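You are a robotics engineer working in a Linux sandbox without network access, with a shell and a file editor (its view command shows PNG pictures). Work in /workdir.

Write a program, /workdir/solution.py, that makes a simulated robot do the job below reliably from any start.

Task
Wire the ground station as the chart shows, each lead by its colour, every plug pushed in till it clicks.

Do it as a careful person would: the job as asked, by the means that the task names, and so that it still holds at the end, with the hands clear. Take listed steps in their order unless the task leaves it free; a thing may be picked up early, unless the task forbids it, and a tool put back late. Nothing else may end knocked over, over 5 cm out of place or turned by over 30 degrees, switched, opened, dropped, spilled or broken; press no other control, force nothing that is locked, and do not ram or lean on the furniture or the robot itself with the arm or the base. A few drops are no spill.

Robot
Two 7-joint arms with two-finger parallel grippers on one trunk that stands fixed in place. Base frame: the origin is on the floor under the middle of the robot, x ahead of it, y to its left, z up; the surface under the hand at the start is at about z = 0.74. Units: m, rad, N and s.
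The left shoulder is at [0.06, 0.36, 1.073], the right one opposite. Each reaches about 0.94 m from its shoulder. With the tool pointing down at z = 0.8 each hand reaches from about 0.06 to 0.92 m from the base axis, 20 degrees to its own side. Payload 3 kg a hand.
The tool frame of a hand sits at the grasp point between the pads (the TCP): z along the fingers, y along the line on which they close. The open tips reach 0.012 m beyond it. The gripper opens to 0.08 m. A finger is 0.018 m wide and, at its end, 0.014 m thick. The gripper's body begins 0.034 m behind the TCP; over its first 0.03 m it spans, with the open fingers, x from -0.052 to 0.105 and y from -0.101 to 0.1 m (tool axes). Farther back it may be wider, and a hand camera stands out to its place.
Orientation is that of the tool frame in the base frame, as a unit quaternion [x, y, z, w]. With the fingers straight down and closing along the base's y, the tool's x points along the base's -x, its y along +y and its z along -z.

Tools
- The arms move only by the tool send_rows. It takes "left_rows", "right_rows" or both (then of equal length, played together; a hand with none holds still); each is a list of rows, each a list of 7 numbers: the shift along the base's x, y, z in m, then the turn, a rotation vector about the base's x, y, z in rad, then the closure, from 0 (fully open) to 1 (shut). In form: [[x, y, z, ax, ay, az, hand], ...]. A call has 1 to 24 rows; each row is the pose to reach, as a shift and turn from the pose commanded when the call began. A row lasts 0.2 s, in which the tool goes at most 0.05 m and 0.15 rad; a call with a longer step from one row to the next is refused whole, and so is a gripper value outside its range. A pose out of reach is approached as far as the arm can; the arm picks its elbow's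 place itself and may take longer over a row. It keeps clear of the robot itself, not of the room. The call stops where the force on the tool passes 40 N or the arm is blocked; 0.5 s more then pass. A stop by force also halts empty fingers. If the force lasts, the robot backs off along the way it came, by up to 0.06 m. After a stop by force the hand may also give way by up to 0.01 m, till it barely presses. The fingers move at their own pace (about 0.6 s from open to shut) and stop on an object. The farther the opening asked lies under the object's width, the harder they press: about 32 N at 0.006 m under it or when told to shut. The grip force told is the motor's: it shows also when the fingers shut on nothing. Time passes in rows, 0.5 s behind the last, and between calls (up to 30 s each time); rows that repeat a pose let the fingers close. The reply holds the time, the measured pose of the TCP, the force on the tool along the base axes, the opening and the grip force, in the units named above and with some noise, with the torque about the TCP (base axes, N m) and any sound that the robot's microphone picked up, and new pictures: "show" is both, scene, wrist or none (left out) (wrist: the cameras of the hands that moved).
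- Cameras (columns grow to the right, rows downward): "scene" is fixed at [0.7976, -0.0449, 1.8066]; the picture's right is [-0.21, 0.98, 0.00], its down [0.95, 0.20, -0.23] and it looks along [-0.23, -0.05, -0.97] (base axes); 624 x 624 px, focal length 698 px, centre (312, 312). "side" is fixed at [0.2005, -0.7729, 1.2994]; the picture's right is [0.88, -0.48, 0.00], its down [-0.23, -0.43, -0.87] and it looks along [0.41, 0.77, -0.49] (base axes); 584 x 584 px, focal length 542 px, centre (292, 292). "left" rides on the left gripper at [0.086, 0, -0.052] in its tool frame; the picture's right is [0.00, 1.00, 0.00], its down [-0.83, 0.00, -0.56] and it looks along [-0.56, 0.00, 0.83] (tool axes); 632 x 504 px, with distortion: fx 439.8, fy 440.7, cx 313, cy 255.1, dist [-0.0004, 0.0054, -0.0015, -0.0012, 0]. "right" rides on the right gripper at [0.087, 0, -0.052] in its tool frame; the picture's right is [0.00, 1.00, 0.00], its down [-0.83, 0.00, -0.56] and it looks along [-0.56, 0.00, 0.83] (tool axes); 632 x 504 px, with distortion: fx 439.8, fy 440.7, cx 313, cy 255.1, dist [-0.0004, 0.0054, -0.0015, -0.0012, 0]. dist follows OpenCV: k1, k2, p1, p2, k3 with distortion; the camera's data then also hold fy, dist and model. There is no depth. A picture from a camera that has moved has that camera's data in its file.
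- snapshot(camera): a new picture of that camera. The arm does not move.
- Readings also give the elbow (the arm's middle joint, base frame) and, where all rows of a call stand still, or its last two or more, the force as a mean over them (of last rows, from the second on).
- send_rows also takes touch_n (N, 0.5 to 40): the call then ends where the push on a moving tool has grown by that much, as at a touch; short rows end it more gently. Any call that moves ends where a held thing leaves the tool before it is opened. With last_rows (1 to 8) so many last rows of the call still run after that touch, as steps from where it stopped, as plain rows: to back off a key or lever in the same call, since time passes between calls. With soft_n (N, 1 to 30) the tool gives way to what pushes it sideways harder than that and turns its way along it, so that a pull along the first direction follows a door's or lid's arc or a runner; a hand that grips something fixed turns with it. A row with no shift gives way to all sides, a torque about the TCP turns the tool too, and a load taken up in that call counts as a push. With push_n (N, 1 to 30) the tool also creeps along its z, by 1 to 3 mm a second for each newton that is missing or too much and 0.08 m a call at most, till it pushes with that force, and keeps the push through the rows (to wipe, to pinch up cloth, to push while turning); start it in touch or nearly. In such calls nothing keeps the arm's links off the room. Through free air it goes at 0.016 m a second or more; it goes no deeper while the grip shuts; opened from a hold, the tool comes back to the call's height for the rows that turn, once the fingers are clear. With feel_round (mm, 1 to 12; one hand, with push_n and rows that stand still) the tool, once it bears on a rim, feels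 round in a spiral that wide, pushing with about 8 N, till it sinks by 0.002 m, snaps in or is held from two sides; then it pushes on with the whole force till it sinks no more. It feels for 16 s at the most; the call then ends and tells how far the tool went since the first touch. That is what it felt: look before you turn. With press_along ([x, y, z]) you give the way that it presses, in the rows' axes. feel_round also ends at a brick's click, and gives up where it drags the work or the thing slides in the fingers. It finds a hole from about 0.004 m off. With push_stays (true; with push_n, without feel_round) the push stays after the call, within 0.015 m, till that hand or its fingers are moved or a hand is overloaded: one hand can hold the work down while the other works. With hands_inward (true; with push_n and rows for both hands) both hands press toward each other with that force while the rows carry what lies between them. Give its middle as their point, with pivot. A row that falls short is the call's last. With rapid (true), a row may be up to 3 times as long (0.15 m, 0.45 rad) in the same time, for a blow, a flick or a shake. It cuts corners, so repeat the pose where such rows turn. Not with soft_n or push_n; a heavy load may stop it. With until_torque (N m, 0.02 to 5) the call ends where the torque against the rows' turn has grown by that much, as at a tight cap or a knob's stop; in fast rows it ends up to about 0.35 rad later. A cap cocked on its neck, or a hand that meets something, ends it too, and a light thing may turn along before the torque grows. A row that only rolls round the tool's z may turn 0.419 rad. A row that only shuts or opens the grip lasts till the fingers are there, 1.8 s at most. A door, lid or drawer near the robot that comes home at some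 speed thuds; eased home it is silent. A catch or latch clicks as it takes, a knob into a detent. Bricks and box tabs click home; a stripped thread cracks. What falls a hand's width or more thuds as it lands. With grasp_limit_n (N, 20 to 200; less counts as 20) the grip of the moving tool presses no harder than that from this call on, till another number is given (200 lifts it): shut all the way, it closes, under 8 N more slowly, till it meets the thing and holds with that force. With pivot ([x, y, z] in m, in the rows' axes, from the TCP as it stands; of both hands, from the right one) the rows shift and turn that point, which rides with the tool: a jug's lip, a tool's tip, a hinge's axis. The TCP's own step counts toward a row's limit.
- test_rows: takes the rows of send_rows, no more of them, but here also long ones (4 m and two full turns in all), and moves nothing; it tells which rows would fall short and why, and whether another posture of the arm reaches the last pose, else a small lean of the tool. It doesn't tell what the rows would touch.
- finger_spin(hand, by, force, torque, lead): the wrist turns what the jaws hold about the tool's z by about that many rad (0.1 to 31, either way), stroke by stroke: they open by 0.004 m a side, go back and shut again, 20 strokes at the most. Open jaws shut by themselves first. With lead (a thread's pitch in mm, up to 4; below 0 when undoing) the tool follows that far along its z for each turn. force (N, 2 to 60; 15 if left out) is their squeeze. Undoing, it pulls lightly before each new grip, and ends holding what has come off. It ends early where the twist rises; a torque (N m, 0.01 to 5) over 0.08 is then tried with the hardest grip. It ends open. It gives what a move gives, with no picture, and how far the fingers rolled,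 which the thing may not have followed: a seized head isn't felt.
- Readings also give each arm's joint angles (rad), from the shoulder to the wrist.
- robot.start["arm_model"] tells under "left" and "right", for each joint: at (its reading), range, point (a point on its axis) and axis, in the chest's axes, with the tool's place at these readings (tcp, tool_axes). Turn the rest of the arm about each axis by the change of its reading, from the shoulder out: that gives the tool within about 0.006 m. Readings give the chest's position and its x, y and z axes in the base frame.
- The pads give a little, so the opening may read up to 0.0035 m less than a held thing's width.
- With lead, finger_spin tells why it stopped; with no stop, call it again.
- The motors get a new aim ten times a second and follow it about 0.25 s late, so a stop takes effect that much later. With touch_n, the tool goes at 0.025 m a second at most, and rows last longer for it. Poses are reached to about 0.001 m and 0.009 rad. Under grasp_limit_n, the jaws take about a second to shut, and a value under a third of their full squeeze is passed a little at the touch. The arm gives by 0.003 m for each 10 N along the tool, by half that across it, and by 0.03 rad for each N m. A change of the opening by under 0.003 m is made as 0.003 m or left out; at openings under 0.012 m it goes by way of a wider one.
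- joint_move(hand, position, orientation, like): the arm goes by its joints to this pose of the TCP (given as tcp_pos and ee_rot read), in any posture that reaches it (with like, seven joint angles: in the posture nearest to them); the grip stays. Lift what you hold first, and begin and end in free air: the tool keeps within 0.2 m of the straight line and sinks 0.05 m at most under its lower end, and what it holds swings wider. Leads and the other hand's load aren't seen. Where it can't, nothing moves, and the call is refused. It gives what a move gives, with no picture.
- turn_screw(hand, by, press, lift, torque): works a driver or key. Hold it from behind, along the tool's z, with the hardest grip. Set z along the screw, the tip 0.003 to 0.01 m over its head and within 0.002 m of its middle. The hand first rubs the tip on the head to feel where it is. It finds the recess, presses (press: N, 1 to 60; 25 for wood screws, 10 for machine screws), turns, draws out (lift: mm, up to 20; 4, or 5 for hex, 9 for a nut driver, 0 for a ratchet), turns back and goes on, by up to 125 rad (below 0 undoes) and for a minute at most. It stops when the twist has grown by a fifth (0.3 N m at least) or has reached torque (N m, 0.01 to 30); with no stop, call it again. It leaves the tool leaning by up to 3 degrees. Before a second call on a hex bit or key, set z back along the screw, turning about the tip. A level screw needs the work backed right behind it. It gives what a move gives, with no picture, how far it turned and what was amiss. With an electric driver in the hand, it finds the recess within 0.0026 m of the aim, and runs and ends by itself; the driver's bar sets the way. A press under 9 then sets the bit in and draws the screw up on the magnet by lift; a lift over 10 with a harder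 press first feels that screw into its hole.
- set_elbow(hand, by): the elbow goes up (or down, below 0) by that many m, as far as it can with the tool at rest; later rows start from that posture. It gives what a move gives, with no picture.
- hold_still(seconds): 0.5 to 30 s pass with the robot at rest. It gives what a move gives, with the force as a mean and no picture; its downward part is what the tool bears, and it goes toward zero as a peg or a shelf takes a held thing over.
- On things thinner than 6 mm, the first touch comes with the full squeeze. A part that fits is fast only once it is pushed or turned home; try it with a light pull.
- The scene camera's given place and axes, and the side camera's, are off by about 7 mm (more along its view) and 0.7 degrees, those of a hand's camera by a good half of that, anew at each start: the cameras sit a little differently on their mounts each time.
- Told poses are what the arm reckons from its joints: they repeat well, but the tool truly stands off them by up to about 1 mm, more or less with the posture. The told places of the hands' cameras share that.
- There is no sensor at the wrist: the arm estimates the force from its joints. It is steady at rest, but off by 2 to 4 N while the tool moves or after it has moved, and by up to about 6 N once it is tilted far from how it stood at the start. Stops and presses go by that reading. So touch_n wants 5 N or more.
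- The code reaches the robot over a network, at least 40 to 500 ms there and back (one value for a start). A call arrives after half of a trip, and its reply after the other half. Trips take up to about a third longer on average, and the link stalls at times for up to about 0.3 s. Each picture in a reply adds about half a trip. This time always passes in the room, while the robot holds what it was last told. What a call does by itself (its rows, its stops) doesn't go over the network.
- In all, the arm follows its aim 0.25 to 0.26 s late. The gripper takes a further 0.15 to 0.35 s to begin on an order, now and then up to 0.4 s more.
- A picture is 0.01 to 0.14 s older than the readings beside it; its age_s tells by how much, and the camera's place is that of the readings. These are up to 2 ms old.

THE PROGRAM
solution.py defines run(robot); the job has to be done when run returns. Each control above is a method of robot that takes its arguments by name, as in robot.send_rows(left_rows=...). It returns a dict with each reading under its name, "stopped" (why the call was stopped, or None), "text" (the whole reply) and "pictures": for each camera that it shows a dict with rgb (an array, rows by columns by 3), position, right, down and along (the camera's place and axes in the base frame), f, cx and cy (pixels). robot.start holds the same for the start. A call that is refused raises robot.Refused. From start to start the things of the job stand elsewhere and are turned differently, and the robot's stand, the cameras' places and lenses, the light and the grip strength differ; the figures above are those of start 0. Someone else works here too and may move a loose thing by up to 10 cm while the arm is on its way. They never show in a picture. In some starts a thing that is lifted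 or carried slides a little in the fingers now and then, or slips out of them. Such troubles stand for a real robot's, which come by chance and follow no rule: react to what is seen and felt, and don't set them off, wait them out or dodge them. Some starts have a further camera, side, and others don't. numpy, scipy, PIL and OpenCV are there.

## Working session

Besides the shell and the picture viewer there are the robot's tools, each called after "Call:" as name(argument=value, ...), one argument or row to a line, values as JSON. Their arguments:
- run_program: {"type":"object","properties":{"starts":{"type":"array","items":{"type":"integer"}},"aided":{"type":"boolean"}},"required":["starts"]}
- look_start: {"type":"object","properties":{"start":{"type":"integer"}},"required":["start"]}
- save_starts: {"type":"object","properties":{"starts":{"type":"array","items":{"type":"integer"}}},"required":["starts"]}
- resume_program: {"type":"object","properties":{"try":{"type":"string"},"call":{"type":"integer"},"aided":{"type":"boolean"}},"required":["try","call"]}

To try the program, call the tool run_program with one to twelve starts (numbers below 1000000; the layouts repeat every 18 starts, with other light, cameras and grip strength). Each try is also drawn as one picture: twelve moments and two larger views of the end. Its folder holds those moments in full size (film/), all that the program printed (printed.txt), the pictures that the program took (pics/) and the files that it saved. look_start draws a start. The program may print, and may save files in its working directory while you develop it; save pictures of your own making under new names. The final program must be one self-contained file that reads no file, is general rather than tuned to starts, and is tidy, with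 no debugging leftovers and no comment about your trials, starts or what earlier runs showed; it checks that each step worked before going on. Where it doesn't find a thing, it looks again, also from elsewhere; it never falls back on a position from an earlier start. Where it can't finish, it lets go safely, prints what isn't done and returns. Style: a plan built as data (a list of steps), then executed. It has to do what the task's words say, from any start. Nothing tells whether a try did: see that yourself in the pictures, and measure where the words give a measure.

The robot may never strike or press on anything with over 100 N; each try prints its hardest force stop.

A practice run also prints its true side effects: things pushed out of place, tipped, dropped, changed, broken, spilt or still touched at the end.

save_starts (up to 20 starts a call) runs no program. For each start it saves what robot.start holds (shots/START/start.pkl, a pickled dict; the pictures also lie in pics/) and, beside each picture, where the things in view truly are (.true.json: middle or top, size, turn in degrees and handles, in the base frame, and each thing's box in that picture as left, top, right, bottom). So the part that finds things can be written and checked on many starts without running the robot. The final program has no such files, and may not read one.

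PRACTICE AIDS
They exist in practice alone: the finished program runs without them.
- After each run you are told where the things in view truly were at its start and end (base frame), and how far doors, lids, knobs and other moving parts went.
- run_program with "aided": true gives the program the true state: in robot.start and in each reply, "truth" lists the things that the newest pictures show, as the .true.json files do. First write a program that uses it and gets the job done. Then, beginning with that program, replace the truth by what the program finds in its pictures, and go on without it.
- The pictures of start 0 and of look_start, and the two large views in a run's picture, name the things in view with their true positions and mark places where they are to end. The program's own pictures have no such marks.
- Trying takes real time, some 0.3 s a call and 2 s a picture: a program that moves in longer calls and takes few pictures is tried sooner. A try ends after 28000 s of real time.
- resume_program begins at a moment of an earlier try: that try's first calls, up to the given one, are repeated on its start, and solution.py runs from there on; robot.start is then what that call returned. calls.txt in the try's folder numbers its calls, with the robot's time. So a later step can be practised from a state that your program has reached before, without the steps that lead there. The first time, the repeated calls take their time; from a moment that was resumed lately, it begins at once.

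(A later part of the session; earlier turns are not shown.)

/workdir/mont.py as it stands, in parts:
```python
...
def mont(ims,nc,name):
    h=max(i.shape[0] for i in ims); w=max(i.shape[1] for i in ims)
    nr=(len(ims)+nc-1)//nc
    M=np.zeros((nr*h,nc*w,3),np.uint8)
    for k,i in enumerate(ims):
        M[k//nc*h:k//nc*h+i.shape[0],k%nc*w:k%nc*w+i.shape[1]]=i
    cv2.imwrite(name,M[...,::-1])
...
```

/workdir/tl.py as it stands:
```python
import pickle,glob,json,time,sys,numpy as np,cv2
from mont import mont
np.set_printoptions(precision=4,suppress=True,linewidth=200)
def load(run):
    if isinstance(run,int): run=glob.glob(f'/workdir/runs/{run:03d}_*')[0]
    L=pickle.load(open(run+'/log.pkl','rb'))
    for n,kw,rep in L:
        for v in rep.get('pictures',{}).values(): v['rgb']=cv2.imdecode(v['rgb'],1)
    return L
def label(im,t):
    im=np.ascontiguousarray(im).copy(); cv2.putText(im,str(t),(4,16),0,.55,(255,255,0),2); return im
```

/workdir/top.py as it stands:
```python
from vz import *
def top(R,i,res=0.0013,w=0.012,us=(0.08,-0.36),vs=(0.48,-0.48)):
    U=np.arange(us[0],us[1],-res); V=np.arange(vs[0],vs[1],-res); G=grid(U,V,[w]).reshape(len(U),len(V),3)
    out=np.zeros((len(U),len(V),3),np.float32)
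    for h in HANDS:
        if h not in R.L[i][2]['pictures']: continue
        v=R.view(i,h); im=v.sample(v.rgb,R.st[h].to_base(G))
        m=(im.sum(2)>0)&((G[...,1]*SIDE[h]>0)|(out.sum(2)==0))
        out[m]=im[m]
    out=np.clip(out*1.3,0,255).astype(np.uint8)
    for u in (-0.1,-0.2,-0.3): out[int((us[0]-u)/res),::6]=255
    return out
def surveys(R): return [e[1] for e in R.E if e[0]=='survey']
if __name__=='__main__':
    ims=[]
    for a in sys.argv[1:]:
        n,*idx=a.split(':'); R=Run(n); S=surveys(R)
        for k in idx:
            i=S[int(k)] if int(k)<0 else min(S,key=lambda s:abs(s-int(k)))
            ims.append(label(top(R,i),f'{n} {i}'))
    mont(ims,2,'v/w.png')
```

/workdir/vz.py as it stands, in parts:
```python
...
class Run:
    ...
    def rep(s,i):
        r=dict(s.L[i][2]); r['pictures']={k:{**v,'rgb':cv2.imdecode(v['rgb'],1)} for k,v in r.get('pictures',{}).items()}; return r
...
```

View /workdir/v/w.png

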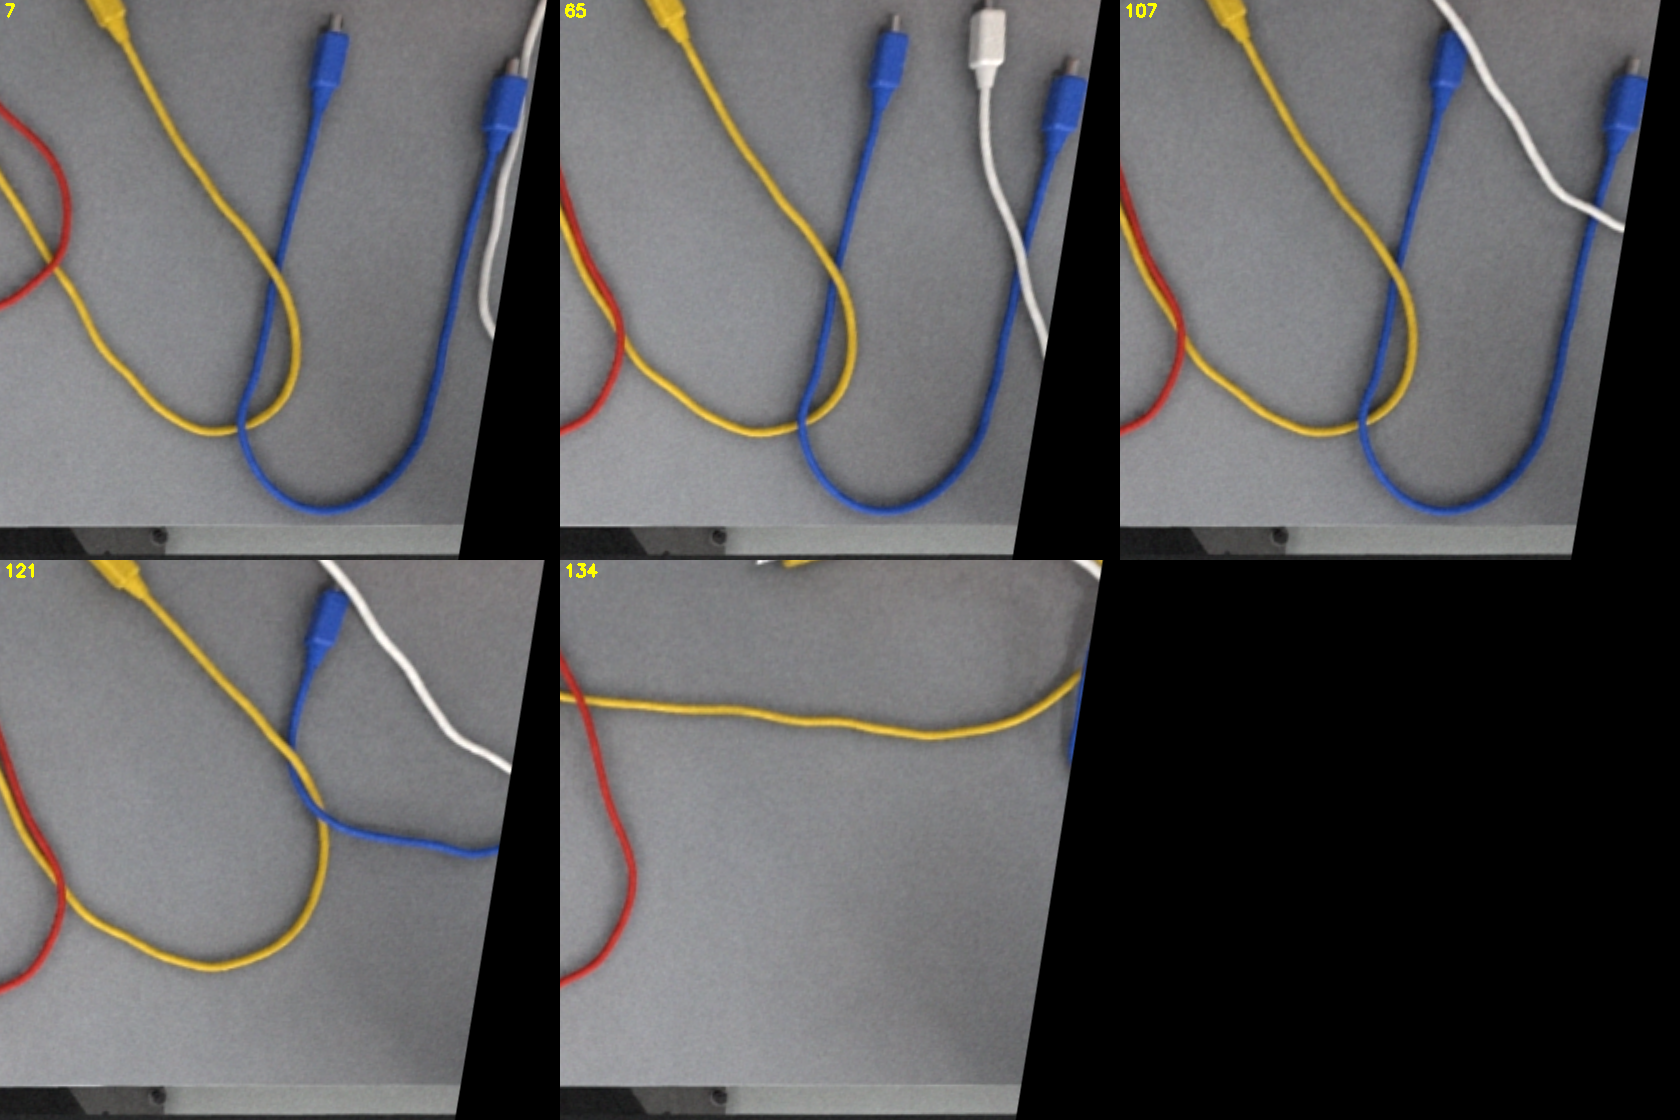

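```bash
cd /workdir && cat > all18.py <<'EOF'
from vz import *
from top import top
RUNS={0:'011_start36',1:'011_start37',2:'011_start38',3:'011_start39',4:'011_start40',5:'011_start41',6:'009_start6',7:'011_start43',8:'009_start8',9:'011_start45',10:'009_start10',11:'009_start11',12:'009_start12',13:'009_start13',14:'011_start50',15:'011_start51',16:'011_start52',17:'011_start53'}
if __name__=='__main__':
    ims=[]
    for k,n in RUNS.items():
        R=Run(n); st=[l for l in open(R.d+'/trace.txt') if 'PLAN' in l][0].split('PLAN')[1].split('|')[0]
        i=[e[1] for e in R.E if e[0]=='survey'][0]
        ims.append(label(top(R,i,res=0.0015,w=0.004,us=(0.04,-0.37)),f'{k} x{R.st["left"].origin[0]:.2f} y{R.st["left"].origin[1]:.2f} {st}'))
    mont(ims,3,'v/w.png')
EOF
python3 all18.py
```

```text
(no output)
```

View /workdir/v/w.png

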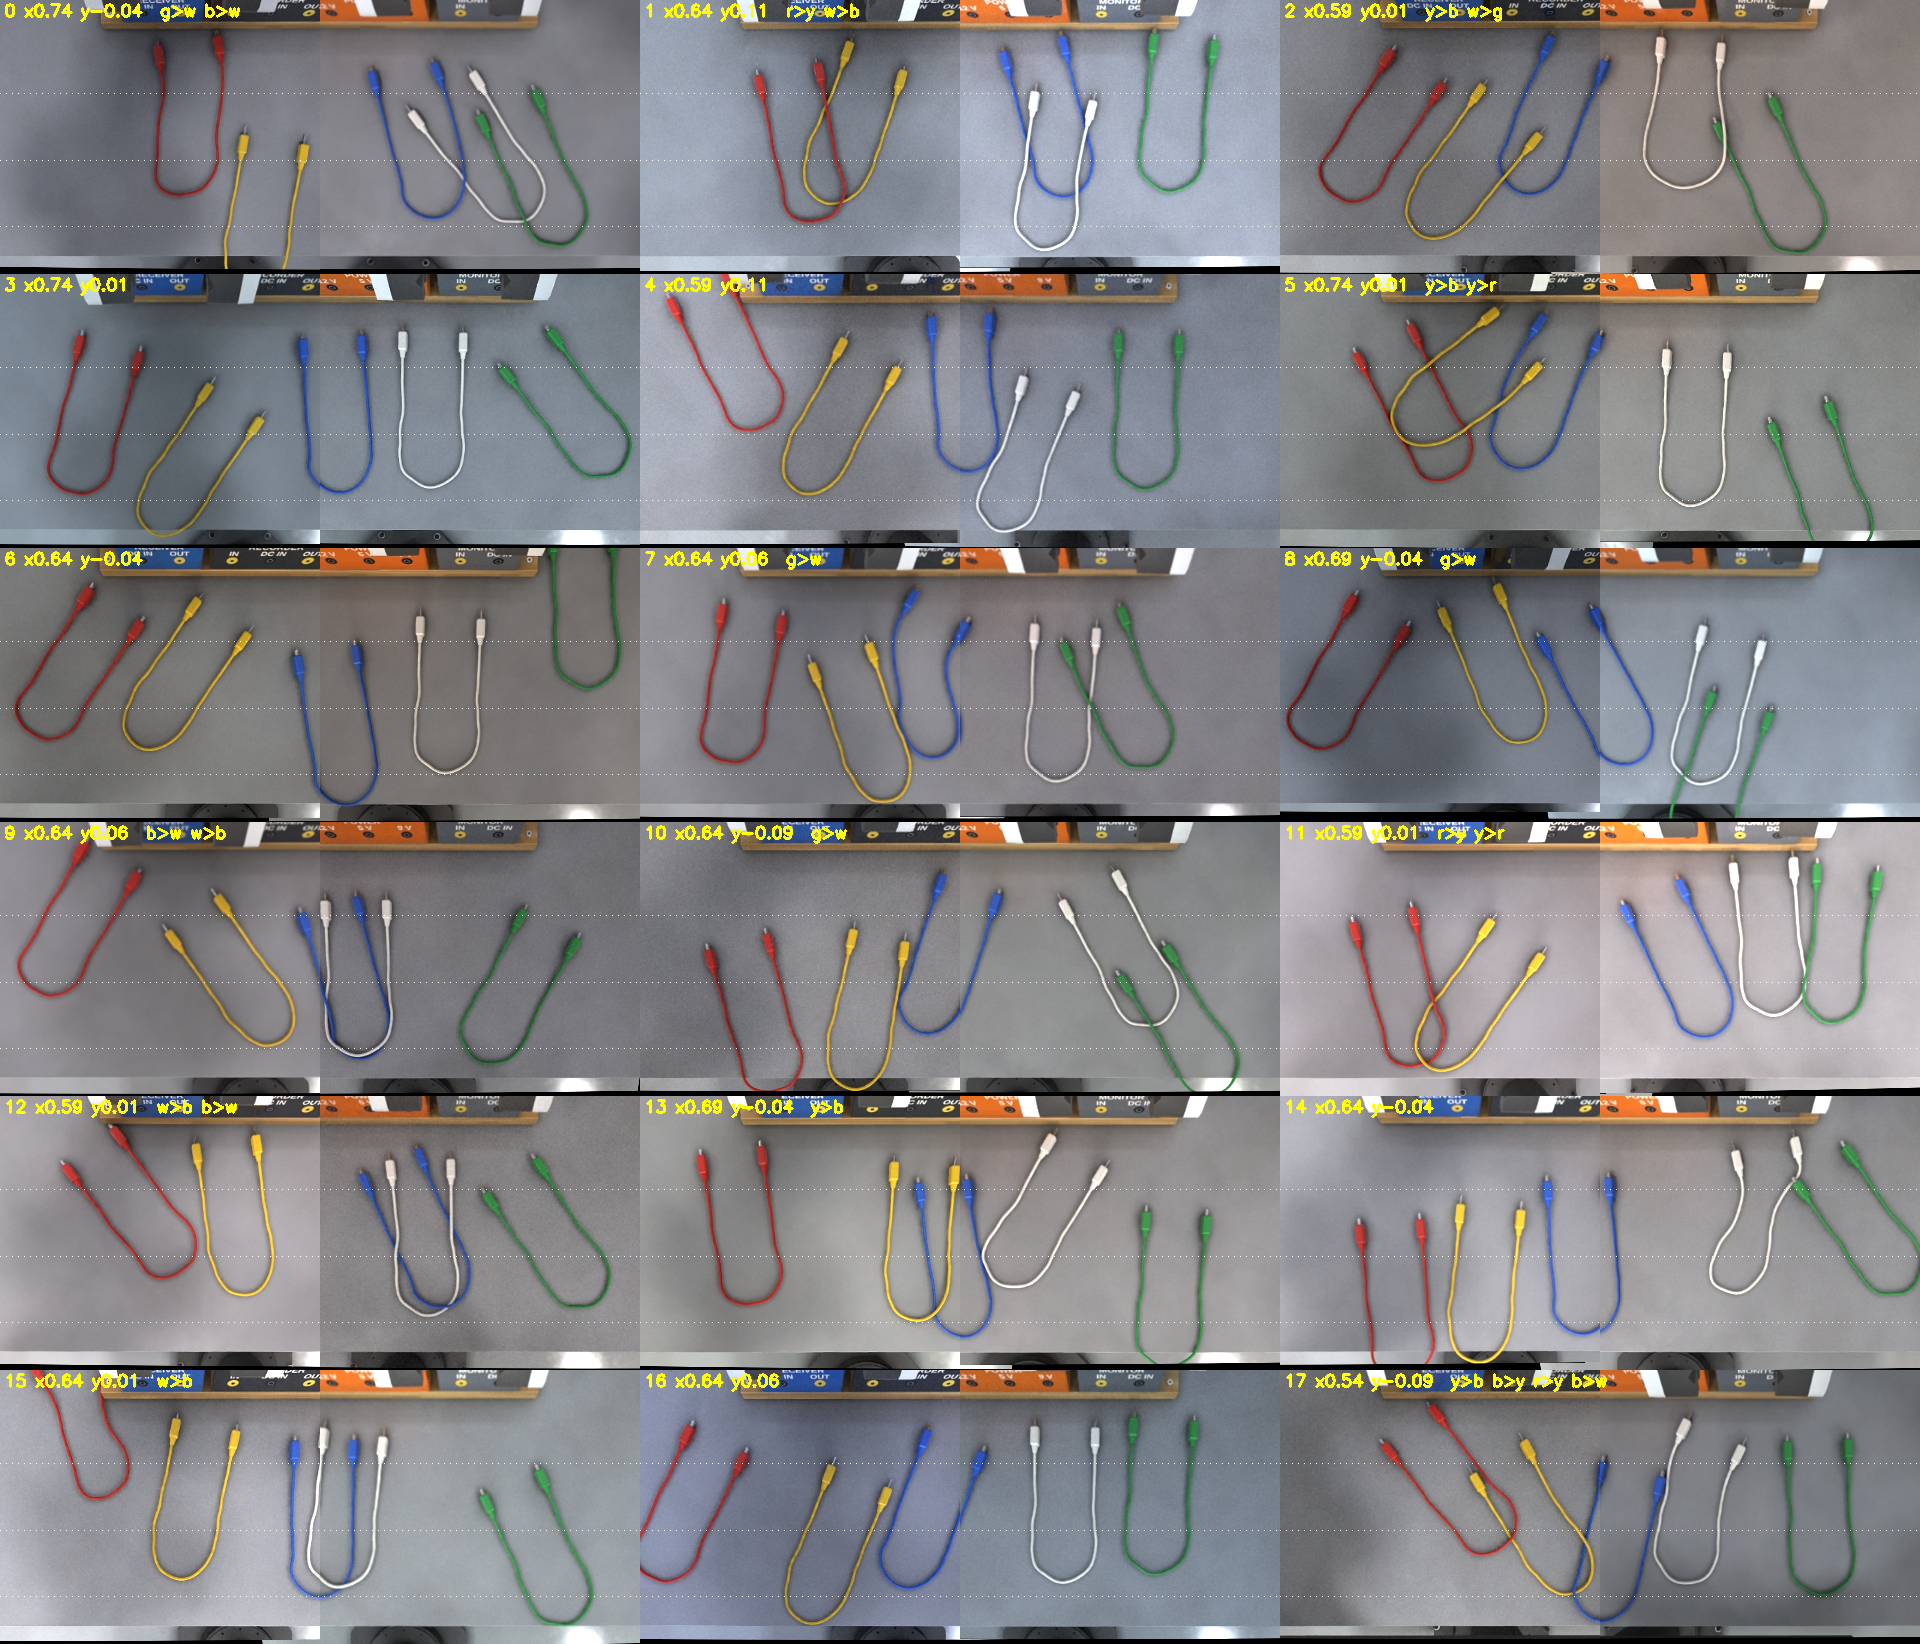

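```bash
cd /workdir && python3 tr.py 011_start53:156:173 011_start43:125:146 | cut -c1-170 | grep -v survey; grep survey runs/011_start51/trace.txt | head -1 | cut -c1-200;  python3 -c "
from vz import *
R=Run('011_start51'); ims=[]
for n,i,h in (('011_start51',7,'left'),('011_start53',161,'left'),('011_start53',171,'left'),('011_start43',127,'right'),('011_start43',142,'right'),('011_start39',141,'right')):
    R=Run(n); P=R.rep(i)['pictures']
    if h in P: ims.append(label(P[h]['rgb'][::-1,::-1],f'{n} {i}'))
mont(ims,3,'v/w.png')
"
```

```text
== 011_start53
    [156 440.6] DRAW_BACK #2yellow
    [158 447.2] Step draw_back failed: the yellow plug can't be got at
    [159 454.2] PLAN | d1y d2y 5r 0r 1y 2y 3g 6g i
    [159 454.2] DRAW_BACK #1yellow
    [160 456.7] choose_grip -> (G(3.2 left [-103.7 135.5 15.0 46° 3.0°] off2 shift))
    [161 463.4] look_closely -> ([-103.2 138.0 6.4 64° 2.6°])
    [161 463.4] choose_grip -> (G(3.2 left [-104.1 136.2 15.0 46° 3.0°] off2 shift))
    [167 478.8] take -> G(3.2 left [-104.1 136.2 15.0 46° 3.0°] off2 shift)
    [167 478.8] free_spot -> [-101.9 179.3 15.0 2° 3.0°]
    [171 495.0] shift -> True
    [171 495.0] DRAW_BACK #2yellow
    [172 496.1] < l row3 the held thing left the tool thud
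    [172 496.1] Step draw_back failed: the yellow plug can't be got at
    [173 501.4] PLAN | d2y 5r 0r 1y 2y 3g 6g i
    [173 501.4] DRAW_BACK #2yellow
    [174 504.0] choose_grip -> (G(15.4 right [-88.7 -89.0 13.9 30° 11.0°] off128 shift crowded))
    [175 514.4] look_closely -> ([-75.0 35.4 5.8 90° -2.9°])
    [175 514.4] choose_grip -> (G(16.3 right [-88.9 -90.7 13.9 31° 11.0°] off128 shift crowded))
    [180 528.2] take -> None
    [183 542.1] choose_grip -> (G(10.0 right [-98.1 -76.2 13.9 34° 11.0°] off128 shift crowded side))
    [184 552.2] look_closely -> ([-68.4 46.3 6.0 80° -2.9°])
    [184 552.2] choose_grip -> (G(10.6 right [-98.2 -77.6 13.9 34° 11.0°] off128 shift crowded side))
    [189 566.8] take -> None
== 011_start43
    [125 365.6] WIRE #6green
    [126 368.2] choose_grip -> (G(5.1 right [-150.5 -267.7 13.2 103° 3.0°] off40 shift))
    [127 373.6] look_closely -> ([-138.2 -305.7 6.1 -73° -2.6°])
    [127 373.6] choose_grip -> (G(5.1 right [-149.5 -267.4 13.2 103° 3.0°] off40 shift))
    [133 390.2] take -> G(5.1 right [-149.5 -267.4 13.2 103° 3.0°] off40 shift)
    [133 390.2] free_spot -> [-156.4 -39.2 13.2 156° 3.0°]
    [134 401.6] < r row24 touch None
    [137 410.2] < r row7 touch None
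    [139 416.1] < r row7 touch None
    [141 421.8] < None pop
    [141 421.8] shift -> False
    [145 432.4] choose_grip -> (G(0.4 right [-116.1 -65.5 14.9 -27° 3.0°] off2 D))
    [146 436.4] look_closely -> ([-113.0 -66.3 6.0 -27° -2.5°])
    [146 436.4] choose_grip -> (G(0.4 right [-114.7 -65.4 14.9 -27° 3.0°] off2 D))
    [151 447.1] take -> G(0.4 right [-114.7 -65.4 14.9 -27° 3.0°] off2 D)
    [152 454.3] carry -> True
    [152 454.3] held [-0.4 0.1 -0.7 -0.2 -0.4] 0.104
    [152 454.3] measure_held -> [-14.7 -85.0 51.7 -0° 3.0°]
    [154 461.3] < r row4 sank snap
    [157 465.8] push_home -> True
[7 17.8]   survey -> #0red[35.4 424.1 5.9 31° -1.4°] #1yellow[-48.5 218.2 5.9 -11° -0.3°] #2yellow[-65.9 129.6 5.9 -11° -0.2°] #3green[-160.6 -249.1 5.6 24° 0.2°] #4white[-62.6 -5.5 5.8 -9° -1.6°] #5r
```

View /workdir/v/w.png

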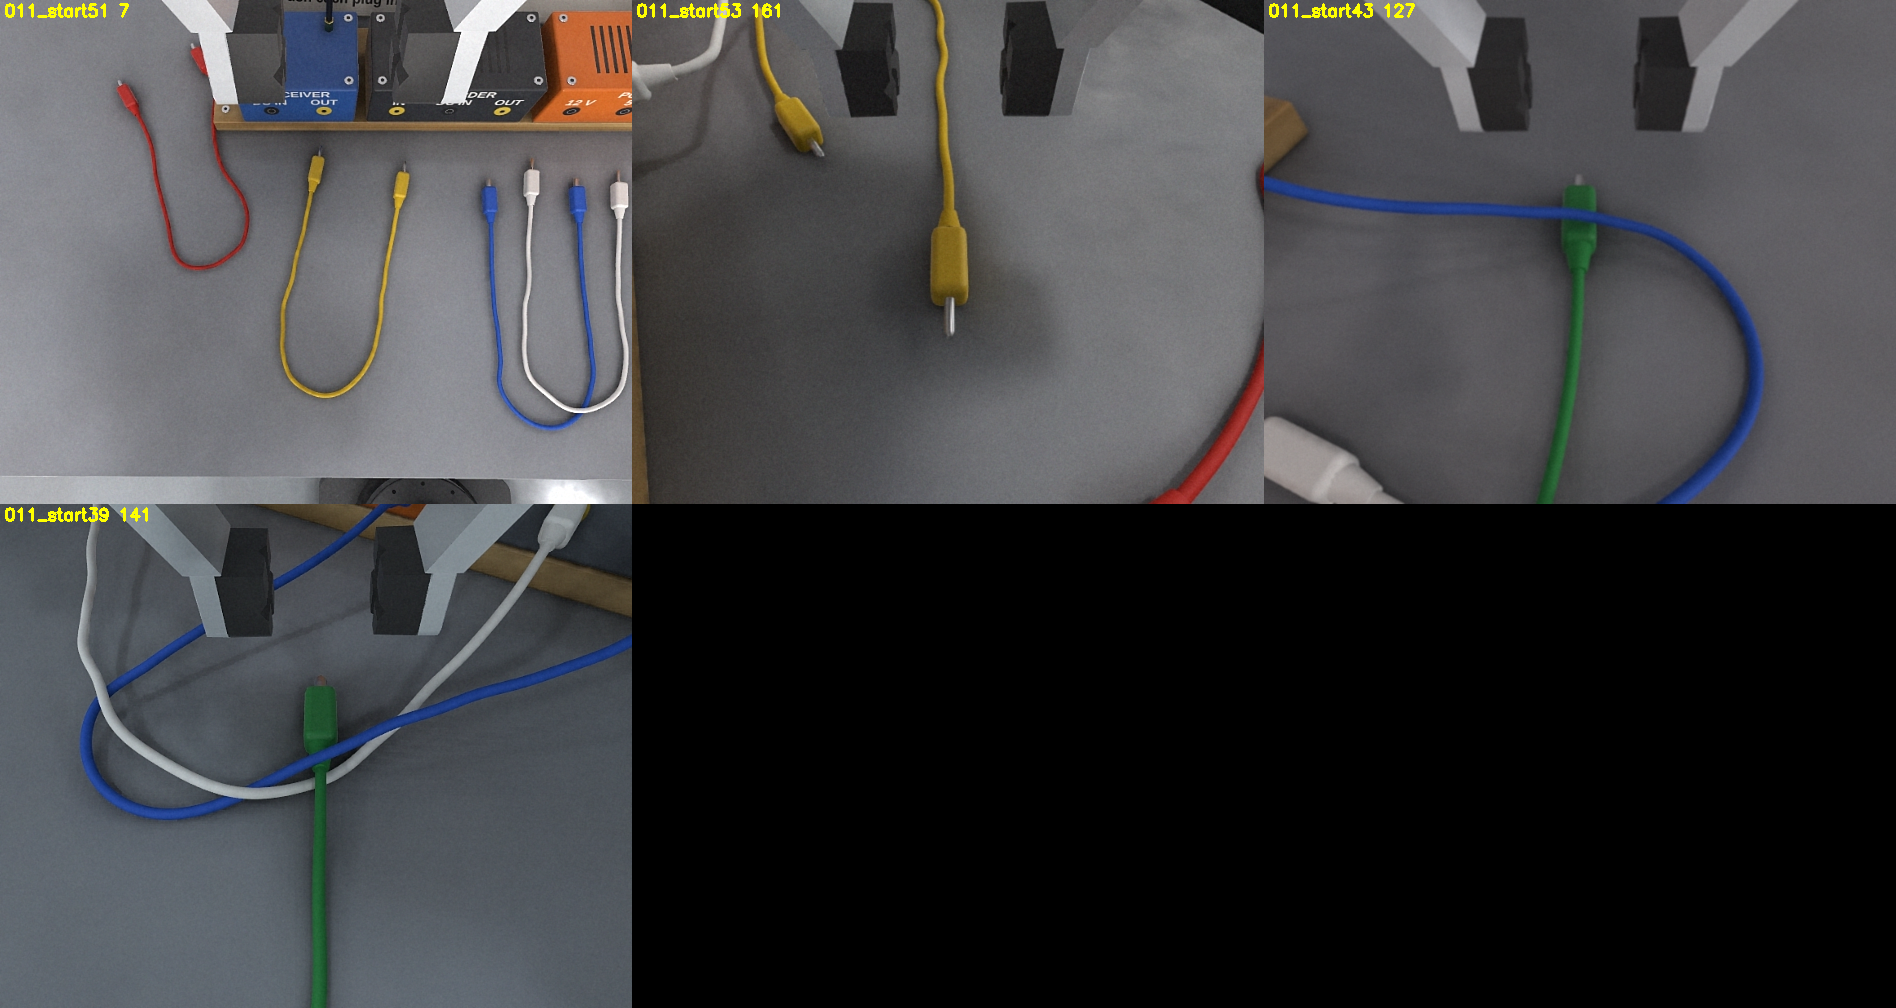

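```bash
cd /workdir; ls; wc -l src/*; cat build.sh; cat src/a_base.py src/b_view.py src/c_station.py
```

```text
all18.py
build.sh
cal.pkl
core.py
ed.py
exb.py
explore_base.py
geo.pkl
geo.py
geo2.py
held.pkl
jumps.py
lay.pkl
m2.py
m3.py
m4.py
m5.py
m6.py
mont.py
pics
runs
scan.py
shots
solution.py
src
src_v1
src_v2
src_v3
start0
t1.py
t2.py
t3.py
t4.py
tl.py
top.py
tr.py
v
vz.py
  109 src/a_base.py
  107 src/b_view.py
  159 src/c_station.py
   67 src/d_chart.py
   81 src/dev.py
  229 src/e_leads.py
   16 src/exp_survey.py
   67 src/f_raised.py
  121 src/g_grips.py
  140 src/h_order.py
  117 src/m_arms.py
  378 src/p_job.py
   53 src/z_main.py
 1644 total
#!/bin/bash
# usage: build.sh [dev|final] [main file]
cd /workdir
cat src/[a-y]_*.py ${2:-src/z_main.py} > core.py
if [ "$1" = final ]; then cp core.py solution.py; else cat core.py src/dev.py > solution.py; fi
python3 -c "import ast;ast.parse(open('/workdir/solution.py').read())"
"""Wire the ground station as its chart shows.

The hand cameras are calibrated on the fingers and the sockets, the chart is
read, and a list of steps is made from it. Each plug is then found, pulled clear
if it is hemmed in, taken from above, measured in the fingers and pushed home.

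Units are m, rad, N and s. A hand pose is (x, y, z, yaw, pitch): at yaw and
pitch 0 the fingers point down, and a pitch above 0 swings them forward.
Station coordinates run into the units (u), to the left (v) and up from the
table (w), from the middle of the row of sockets.
"""
import functools
import itertools
from collections import Counter, namedtuple
from dataclasses import dataclass

import cv2
import numpy as np
from scipy.optimize import least_squares, minimize
from scipy.spatial import cKDTree
from scipy.spatial.transform import Rotation

HANDS = ("left", "right")
SIDE = {"left": 1.0, "right": -1.0}
TABLE_Z = 0.74
OPEN = 0.08
UP = np.array([0.0, 0.0, 1.0])
deg = np.radians

# The station: each unit with its colour, its ends in v and its sockets, from left to right.
Unit = namedtuple("Unit", "name colour left right sockets")
Socket = namedtuple("Socket", "name v kind")
UNITS = (
    Unit("RECEIVER", "blue", 0.2915, 0.1780, (("DC IN", 0.2625, "barrel"), ("OUT", 0.2105, "jack"))),
    Unit("RECORDER", "dark", 0.1655, 0.0075,
         (("IN", 0.1385, "jack"), ("DC IN", 0.0865, "barrel"), ("OUT", 0.0345, "jack"))),
    Unit("POWER", "orange", -0.0040, -0.1665,
         (("12 V", -0.0335, "barrel"), ("5 V", -0.0855, "barrel"), ("9 V", -0.1375, "barrel"))),
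    Unit("MONITOR", "dark", -0.1795, -0.2935, (("IN", -0.2105, "jack"), ("DC IN", -0.2625, "barrel"))),
)
SOCKETS = tuple(Socket(f"{unit.name} {name}", v, kind) for unit in UNITS for name, v, kind in unit.sockets)
SOCKET_HEIGHT = 0.042
UNIT_HEIGHT, UNIT_DEPTH = 0.078, 0.080
BOARD_HEIGHT = 0.020
# The part of the table where leads may lie, as (lowest, highest) corners in u and v.
TABLE = np.array([[-0.340, -0.590], [0.120, 0.590]])
# What stands in a hand's way, as (lowest, highest) corners: the board, the units, the aerials and the screen.
STATION_BOXES = np.array([[[-0.002, -0.323, 0.0], [0.120, 0.323, BOARD_HEIGHT]],
                          [[0.0, -0.294, 0.0], [UNIT_DEPTH, 0.292, UNIT_HEIGHT]],
                          [[0.044, 0.188, 0.0], [0.078, 0.282, 0.152]],
                          [[0.052, -0.294, 0.0], [0.085, -0.179, 0.155]]])

# The leads' colours, each with its hue and the span around it in degrees; white is told by its brightness.
HUES = {"red": (358, 14), "yellow": (48, 11), "green": (132, 40), "blue": (226, 26)}
COLOURS = (*HUES, "white")
# A plug, from the middle of its square body: pin ahead, boot and cable behind.
PLUG_HALF_LENGTH, PLUG_HALF_WIDTH, BOOT_END = 0.014, 0.006, -0.024
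PIN_LENGTH = {"barrel": 0.010, "jack": 0.014}
CABLE_RADIUS = 0.0019


class Trouble(Exception):
    """Something that a step needs can't be found or done."""


def heading(yaw):
    return np.array([np.cos(yaw), np.sin(yaw), 0.0])


def wrap(angle):
    return (angle + np.pi) % (2 * np.pi) - np.pi


def tool_axes(yaw, pitch):
    """The tool frame's axes, as columns in the base frame."""
    return Rotation.from_euler("ZY", [yaw, np.pi - pitch]).as_matrix()


def grid(*axes):
    """All points with these coordinates, as rows."""
    return np.stack(np.meshgrid(*axes, indexing="ij"), -1).reshape(-1, len(axes))


def box_skin(low, high, spacing=0.006):
    """Points all over a box's surface."""
    points = grid(*[np.linspace(a, b, int(np.ceil((b - a) / spacing)) + 1) for a, b in zip(low, high)])
    return points[(np.isclose(points, low) | np.isclose(points, high)).any(axis=1)]


@dataclass
class Frame:
    """A level frame: its origin in the base frame and its turn about the vertical."""
    origin: np.ndarray
    yaw: float

    @property
    def axes(self):
        c, s = np.cos(self.yaw), np.sin(self.yaw)
        return np.array([[c, -s, 0.0], [s, c, 0.0], [0.0, 0.0, 1.0]])

    def to_base(self, points):
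        return np.asarray(points) @ self.axes.T + self.origin

    def to_local(self, points):
        return (np.asarray(points) - self.origin) @ self.axes

    def pose(self, u, v, w, yaw=0.0, pitch=0.0):
        return np.array([*self.to_base([u, v, w]), self.yaw + yaw, pitch])


# ---------------------------------------------------------------- pictures

class View:
    """A hand camera's picture. `mount` is the camera's error: a turn and a shift in its own axes."""

    def __init__(self, reply, hand, mount):
        picture = reply["pictures"][hand]
        self.hand = hand
        self.rgb = np.asarray(picture["rgb"])[..., :3]
        self.focal = np.array([picture["f"], picture.get("fy", picture["f"])])
        self.centre = np.array([picture["cx"], picture["cy"]]) - 0.5
        self.dist = np.asarray(picture.get("dist", np.zeros(5)), float)
        told = np.column_stack([picture[name] for name in ("right", "down", "along")])
        self.told_axes = Rotation.from_matrix(told).as_matrix()
        self.told_position = np.asarray(picture["position"], float)
        self.tcp = np.asarray(reply[f"{hand}_tcp_pos"], float)
        self.tool = Rotation.from_quat(reply[f"{hand}_ee_rot"]).as_matrix()
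        self.opening = reply[f"{hand}_width"]
        self.set_mount(mount)

    def set_mount(self, mount):
        self.axes = self.told_axes @ Rotation.from_rotvec(mount[:3]).as_matrix()
        self.position = self.told_position + self.told_axes @ mount[3:]

    def from_tool(self, points):
        return np.asarray(points) @ self.tool.T + self.tcp

    def project(self, points):
        local = (np.asarray(points) - self.position) @ self.axes
        x, y = np.moveaxis(np.clip(local[..., :2] / np.maximum(local[..., 2:], 1e-3), -3, 3), -1, 0)
        k1, k2, p1, p2, k3 = self.dist
        r2 = np.minimum(x * x + y * y, 1.5)
        gain = 1 + r2 * (k1 + r2 * (k2 + r2 * k3))
        return np.stack([x * gain + 2 * p1 * x * y + p2 * (r2 + 2 * x * x),
                         y * gain + 2 * p2 * x * y + p1 * (r2 + 2 * y * y)], -1) * self.focal + self.centre

    def rays(self, pixels):
        flat = (np.asarray(pixels) - self.centre) / self.focal
        return np.concatenate([flat, np.ones_like(flat[..., :1])], -1) @ self.axes.T

    def on_level(self, pixels, z):
        """Where the rays through these pixels come down to the height z."""
        rays = self.rays(pixels)
        return self.position + rays * (z - self.position[2]) / np.minimum(rays[..., 2:], -0.02)

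    def sample(self, image, points, outside=0):
        return read(image, self.project(points), outside)

    def cover(self, solids, margin=0):
        """The pixels that these convex solids, given by points on their surfaces, would take up."""
        mask = np.zeros(self.rgb.shape[:2], np.uint8)
        for points in solids:
            rays = points - self.position
            ahead = points[rays @ self.axes[:, 2] > 0.35 * np.linalg.norm(rays, axis=1)]
            if len(ahead):
                cv2.fillConvexPoly(mask, cv2.convexHull(np.round(self.project(ahead)).astype(np.int32)), 1)
        return cv2.dilate(mask, np.ones((2 * margin + 1,) * 2, np.uint8)) > 0

    def fingers(self, margin=4):
        """The pixels that the fingers hide."""
        half = self.opening / 2
        solids = []
        for side in (1, -1):
            tip = grid([-0.009, 0.009], side * (half + np.array([0.0, 0.0135])), [-0.0065, 0.011])
            neck = grid([-0.0095, 0.0095], side * (half + np.array([0.0075, 0.018])), [-0.005])
            root = grid([-0.011, 0.012], side * (half + np.array([0.020, 0.037])), [-0.026])
            solids += [self.from_tool(tip), self.from_tool(np.vstack([neck, root]))]
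        return self.cover(solids, margin)

    def station(self, frame):
        """The pixels that the station hides."""
        return self.cover([frame.to_base(box_skin(*box, 0.015)) for box in STATION_BOXES], margin=1)

    def balanced(self):
        """The picture, smoothed and with its greys made neutral, in the range 0 to 1."""
        image = cv2.GaussianBlur(self.rgb.astype(np.float32) / 255, (0, 0), 0.7)
        pixels = image[::4, ::4].reshape(-1, 3)
        pale = pixels[np.ptp(pixels, axis=1) < 0.35 * pixels.max(axis=1)]
        grey = np.median(pale / (pale.mean(axis=1, keepdims=True) + 1e-6), axis=0) if len(pale) else 1.0
        return (image / grey).astype(np.float32)


def read(image, pixels, outside=0):
    """The image's values at these pixel positions, interpolated."""
    pixels = np.asarray(pixels, np.float32)
    count = pixels.size // 2
    padded = np.resize(pixels, (-(-count // 512), 512, 2))
    values = cv2.remap(np.asarray(image, np.float32), padded, None, cv2.INTER_LINEAR,
                       borderMode=cv2.BORDER_CONSTANT, borderValue=(outside,) * 4)
    return values.reshape(-1, *image.shape[2:])[:count].reshape(pixels.shape[:-1] + image.shape[2:])


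def hue_mask(hsv, hue, span, saturation):
    return (np.abs((hsv[..., 0] - hue + 180) % 360 - 180) < span) & (hsv[..., 1] > saturation)


def paint_masks(view):
    """The pixels that have the colours of the blue and the orange unit."""
    hsv = cv2.cvtColor(view.balanced(), cv2.COLOR_RGB2HSV)
    return {"blue": hue_mask(hsv, 220, 22, 0.35), "orange": hue_mask(hsv, 22, 11, 0.55)}


def peak_offset(before, at, after):
    """Where the parabola through three evenly spaced values peaks, from the middle one."""
    return 0.5 * (before - after) / np.minimum(before - 2 * at + after, -1e-9)


# ---------------------------------------------------------------- station and calibration

def unit_points(unit):
    """Points on a unit's top and front, and points just beside it, in station coordinates."""
    across = np.linspace(unit.right + 0.004, unit.left - 0.004, 12)
    deep = np.linspace(0.004, UNIT_DEPTH - 0.004, 7)
    inside = np.vstack([grid(deep, across, [UNIT_HEIGHT]), grid([0.0], across, [0.024, 0.032, 0.052])])
    outside = np.vstack([grid([UNIT_DEPTH + 0.005], across, [UNIT_HEIGHT]),
                         grid([0.0], across, [BOARD_HEIGHT - 0.007]),
                         grid(deep, [unit.right - 0.007, unit.left + 0.007], [UNIT_HEIGHT])])
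    return inside, outside


def find_station(views):
    """The station's frame to within about a centimetre, from its coloured units, or None."""
    painted = [unit for unit in UNITS if unit.colour != "dark"]
    masks = [paint_masks(view) for view in views]
    evidence = []
    for view, mask in zip(views, masks):
        hidden = view.fingers(margin=25)
        for unit in painted:
            image = cv2.GaussianBlur(np.where(hidden, 0, 2.0 * mask[unit.colour] - 1).astype(np.float32), (0, 0), 2)
            evidence.append((view, image, *unit_points(unit)))

    def score(guess):
        frame = Frame(np.array([guess[0], guess[1], TABLE_Z]), guess[2])
        return sum(view.sample(image, frame.to_base(inside)).mean()
                   - 0.5 * view.sample(image, frame.to_base(outside)).mean()
                   - 0.5 * np.abs(view.sample(image, frame.to_base(outside))).mean()
                   for view, image, inside, outside in evidence)

    guesses = []
    for view, mask in zip(views, masks):
        for unit in painted:
            _, _, stats, centres = cv2.connectedComponentsWithStats(mask[unit.colour].astype(np.uint8))
            for centre in centres[1:][stats[1:, cv2.CC_STAT_AREA] > 1500]:
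                spot = view.on_level(centre, TABLE_Z + UNIT_HEIGHT)
                for yaw in deg([-30, -15, 0, 15, 30]):
                    origin = Frame(spot, yaw).to_base([-0.025, -(unit.left + unit.right) / 2, 0])
                    guesses.append(np.array([origin[0], origin[1], yaw]))
    if not guesses:
        return None
    moves = np.vstack([np.zeros(3), np.diag([1, 1, 3.0]), -np.diag([1, 1, 3.0])])
    climbed = []
    for guess in sorted(guesses, key=score)[-4:]:
        for step in (0.02, 0.01, 0.005, 0.0025):
            for _ in range(12):
                better = max(guess + step * moves, key=score)
                if np.array_equal(better, guess):
                    break
                guess = better
        climbed.append(guess)
    best = max(climbed, key=score)
    return Frame(np.array([best[0], best[1], TABLE_Z]), best[2]) if score(best) > 0.8 else None


def ring_template(kind, offsets):
    """A socket's look, as weights over these offsets from its middle, and the colour mix it shows in."""
    radius = np.hypot(*np.meshgrid(offsets, offsets))
    if kind == "jack":
        shape = np.clip(0.5 + np.minimum(radius - 0.0029, 0.0075 - radius) / 0.0008, 0, 1)
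        return shape, radius < 0.0100, np.array([0.5, 0.5, -1.0])
    return np.exp(-0.5 * ((radius - 0.0037) / 0.0006) ** 2), radius < 0.0066, np.array([0.2, 0.4, 0.4])


def spot_socket(view, station, socket, reach):
    """The pixel at which an empty socket shows, within `reach` of where it is expected, or None."""
    step, half = 0.0003, 34
    count = half + int(reach / step)
    offsets = np.arange(-count, count + 1) * step
    face = station.to_base(grid([0.0], socket.v + offsets, SOCKET_HEIGHT + offsets)).reshape(len(offsets), -1, 3)
    shape, support, mix = ring_template(socket.kind, np.arange(-half, half + 1) * step)
    patch = view.sample(view.rgb @ mix, face)
    match = np.nan_to_num(cv2.matchTemplate(patch, shape.astype(np.float32), cv2.TM_CCOEFF_NORMED,
                                            mask=support.astype(np.float32)), nan=0, posinf=0, neginf=0)
    i, j = np.unravel_index(match.argmax(), match.shape)
    if match[i, j] < 0.75 or min(i, j) == 0 or max(i, j) == len(match) - 1:
        return None
    if view.sample(view.fingers(margin=6), face[i:i + 2 * half, j:j + 2 * half], outside=1).any():
        return None
    return view.project(station.to_base([
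        0.0, socket.v + offsets[i + half] + step * peak_offset(*match[i - 1:i + 2, j]),
        SOCKET_HEIGHT + offsets[j + half] + step * peak_offset(*match[i, j - 1:j + 2])]))


# The two straight borders between a finger's black pad and its white back, in tool axes
# and outward from the pad's face.
PAD_BORDERS = np.array([[[0.0088, 0.0092, -0.0035], [0.0088, 0.0092, 0.0085]],
                        [[0.0075, 0.0078, -0.0058], [-0.0065, 0.0078, -0.0058]]])


def pad_borders(view):
    """The ends of the fingers' four borders in the picture, as they are expected."""
    ends = [(PAD_BORDERS + [0, view.opening / 2, 0]) * [1, side, 1] for side in (1, -1)]
    return view.project(view.from_tool(np.concatenate(ends)))


def outward_normals(ends):
    along = ends[:, 1] - ends[:, 0]
    normals = np.column_stack([along[:, 1], -along[:, 0]]) / np.linalg.norm(along, axis=1)[:, None]
    return normals * (np.sign(normals[:, 0]) * [1, 1, -1, -1])[:, None]


def spot_pad_borders(view):
    """Points on the fingers' four borders as the picture shows them, NaN where it doesn't; None if too few do."""
    image = np.log(cv2.GaussianBlur(view.rgb.mean(axis=2).astype(np.float32), (0, 0), 0.8) + 20)
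    ends = pad_borders(view)
    normals = outward_normals(ends)[:, None]
    points = ends[:, :1] + np.linspace(0, 1, 12)[:, None] * (ends[:, 1:] - ends[:, :1])
    shifts = grid(*[np.arange(-60, 61, 1.5)] * 2)[:, None, None]
    for finger in (slice(0, 2), slice(2, 4)):
        moved = points[finger] + shifts
        rise = read(image, moved + 2.5 * normals[finger], np.nan) - read(image, moved - 2.5 * normals[finger], np.nan)
        points[finger] += shifts[np.nansum(np.minimum(rise, 0.9), axis=(1, 2)).argmax()]
    steps = np.arange(-5, 5.1, 0.5)
    profile = np.exp(read(image, points[:, :, None] + steps[:, None] * normals[:, :, None], np.nan))
    rise = profile[..., 2:] - profile[..., :-2]
    weight = np.maximum(rise - 0.4 * rise.max(axis=2, keepdims=True), 1e-6)
    points += ((weight @ steps[1:-1]) / weight.sum(axis=2))[..., None] * normals
    clear = profile[..., -1] > 1.35 * profile[..., 0]
    return np.where(clear[..., None], points, np.nan) if clear[::2].sum(axis=1).min() >= 9 else None


def border_misses(view, points):
    ends = pad_borders(view)
    return np.nan_to_num(((points - ends[:, :1]) * outward_normals(ends)[:, None]).sum(axis=2).ravel())


def calibrate(views, station):
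    """Fit one camera's mount, and the station as that arm reckons it, to its pictures of sockets and fingers."""
    borders = [(view, points) for view in views if (points := spot_pad_borders(view)) is not None]
    centres = np.array([[0.0, socket.v, SOCKET_HEIGHT] for socket in SOCKETS])
    prior = np.array([0, 0, 0, 0, 0, 0, *station.origin, station.yaw])
    spread = np.array([0.008, 0.008, 0.008, 0.005, 0.005, 0.005, 0.02, 0.02, 0.0008, 0.03])

    def apply(change):
        values = prior + spread * change
        for view in views:
            view.set_mount(values[:6])
        return values[:6], Frame(values[6:9], values[9])

    def misses(change, sightings):
        _, frame = apply(change)
        return np.concatenate([change] + [0.7 * border_misses(view, points) for view, points in borders]
                              + [1.2 * (view.project(frame.to_base(centres[i])) - pixel)
                                 for view, i, pixel in sightings])

    change, sightings = np.zeros(len(prior)), []
    for reach in (0.016, 0.004, 0.002, None):
        change = least_squares(misses, change, loss="soft_l1", args=(sightings,)).x
        mount, frame = apply(change)
        if reach:
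            sightings = [(view, i, pixel) for view in views for i, socket in enumerate(SOCKETS)
                         if (pixel := spot_socket(view, frame, socket, reach)) is not None]
    good = [i for view, i, pixel in sightings
            if np.linalg.norm(view.project(frame.to_base(centres[i])) - pixel) < 3]
    return (mount, frame) if len(good) >= 10 and len(set(good)) >= 5 and len(borders) >= 2 else None
```

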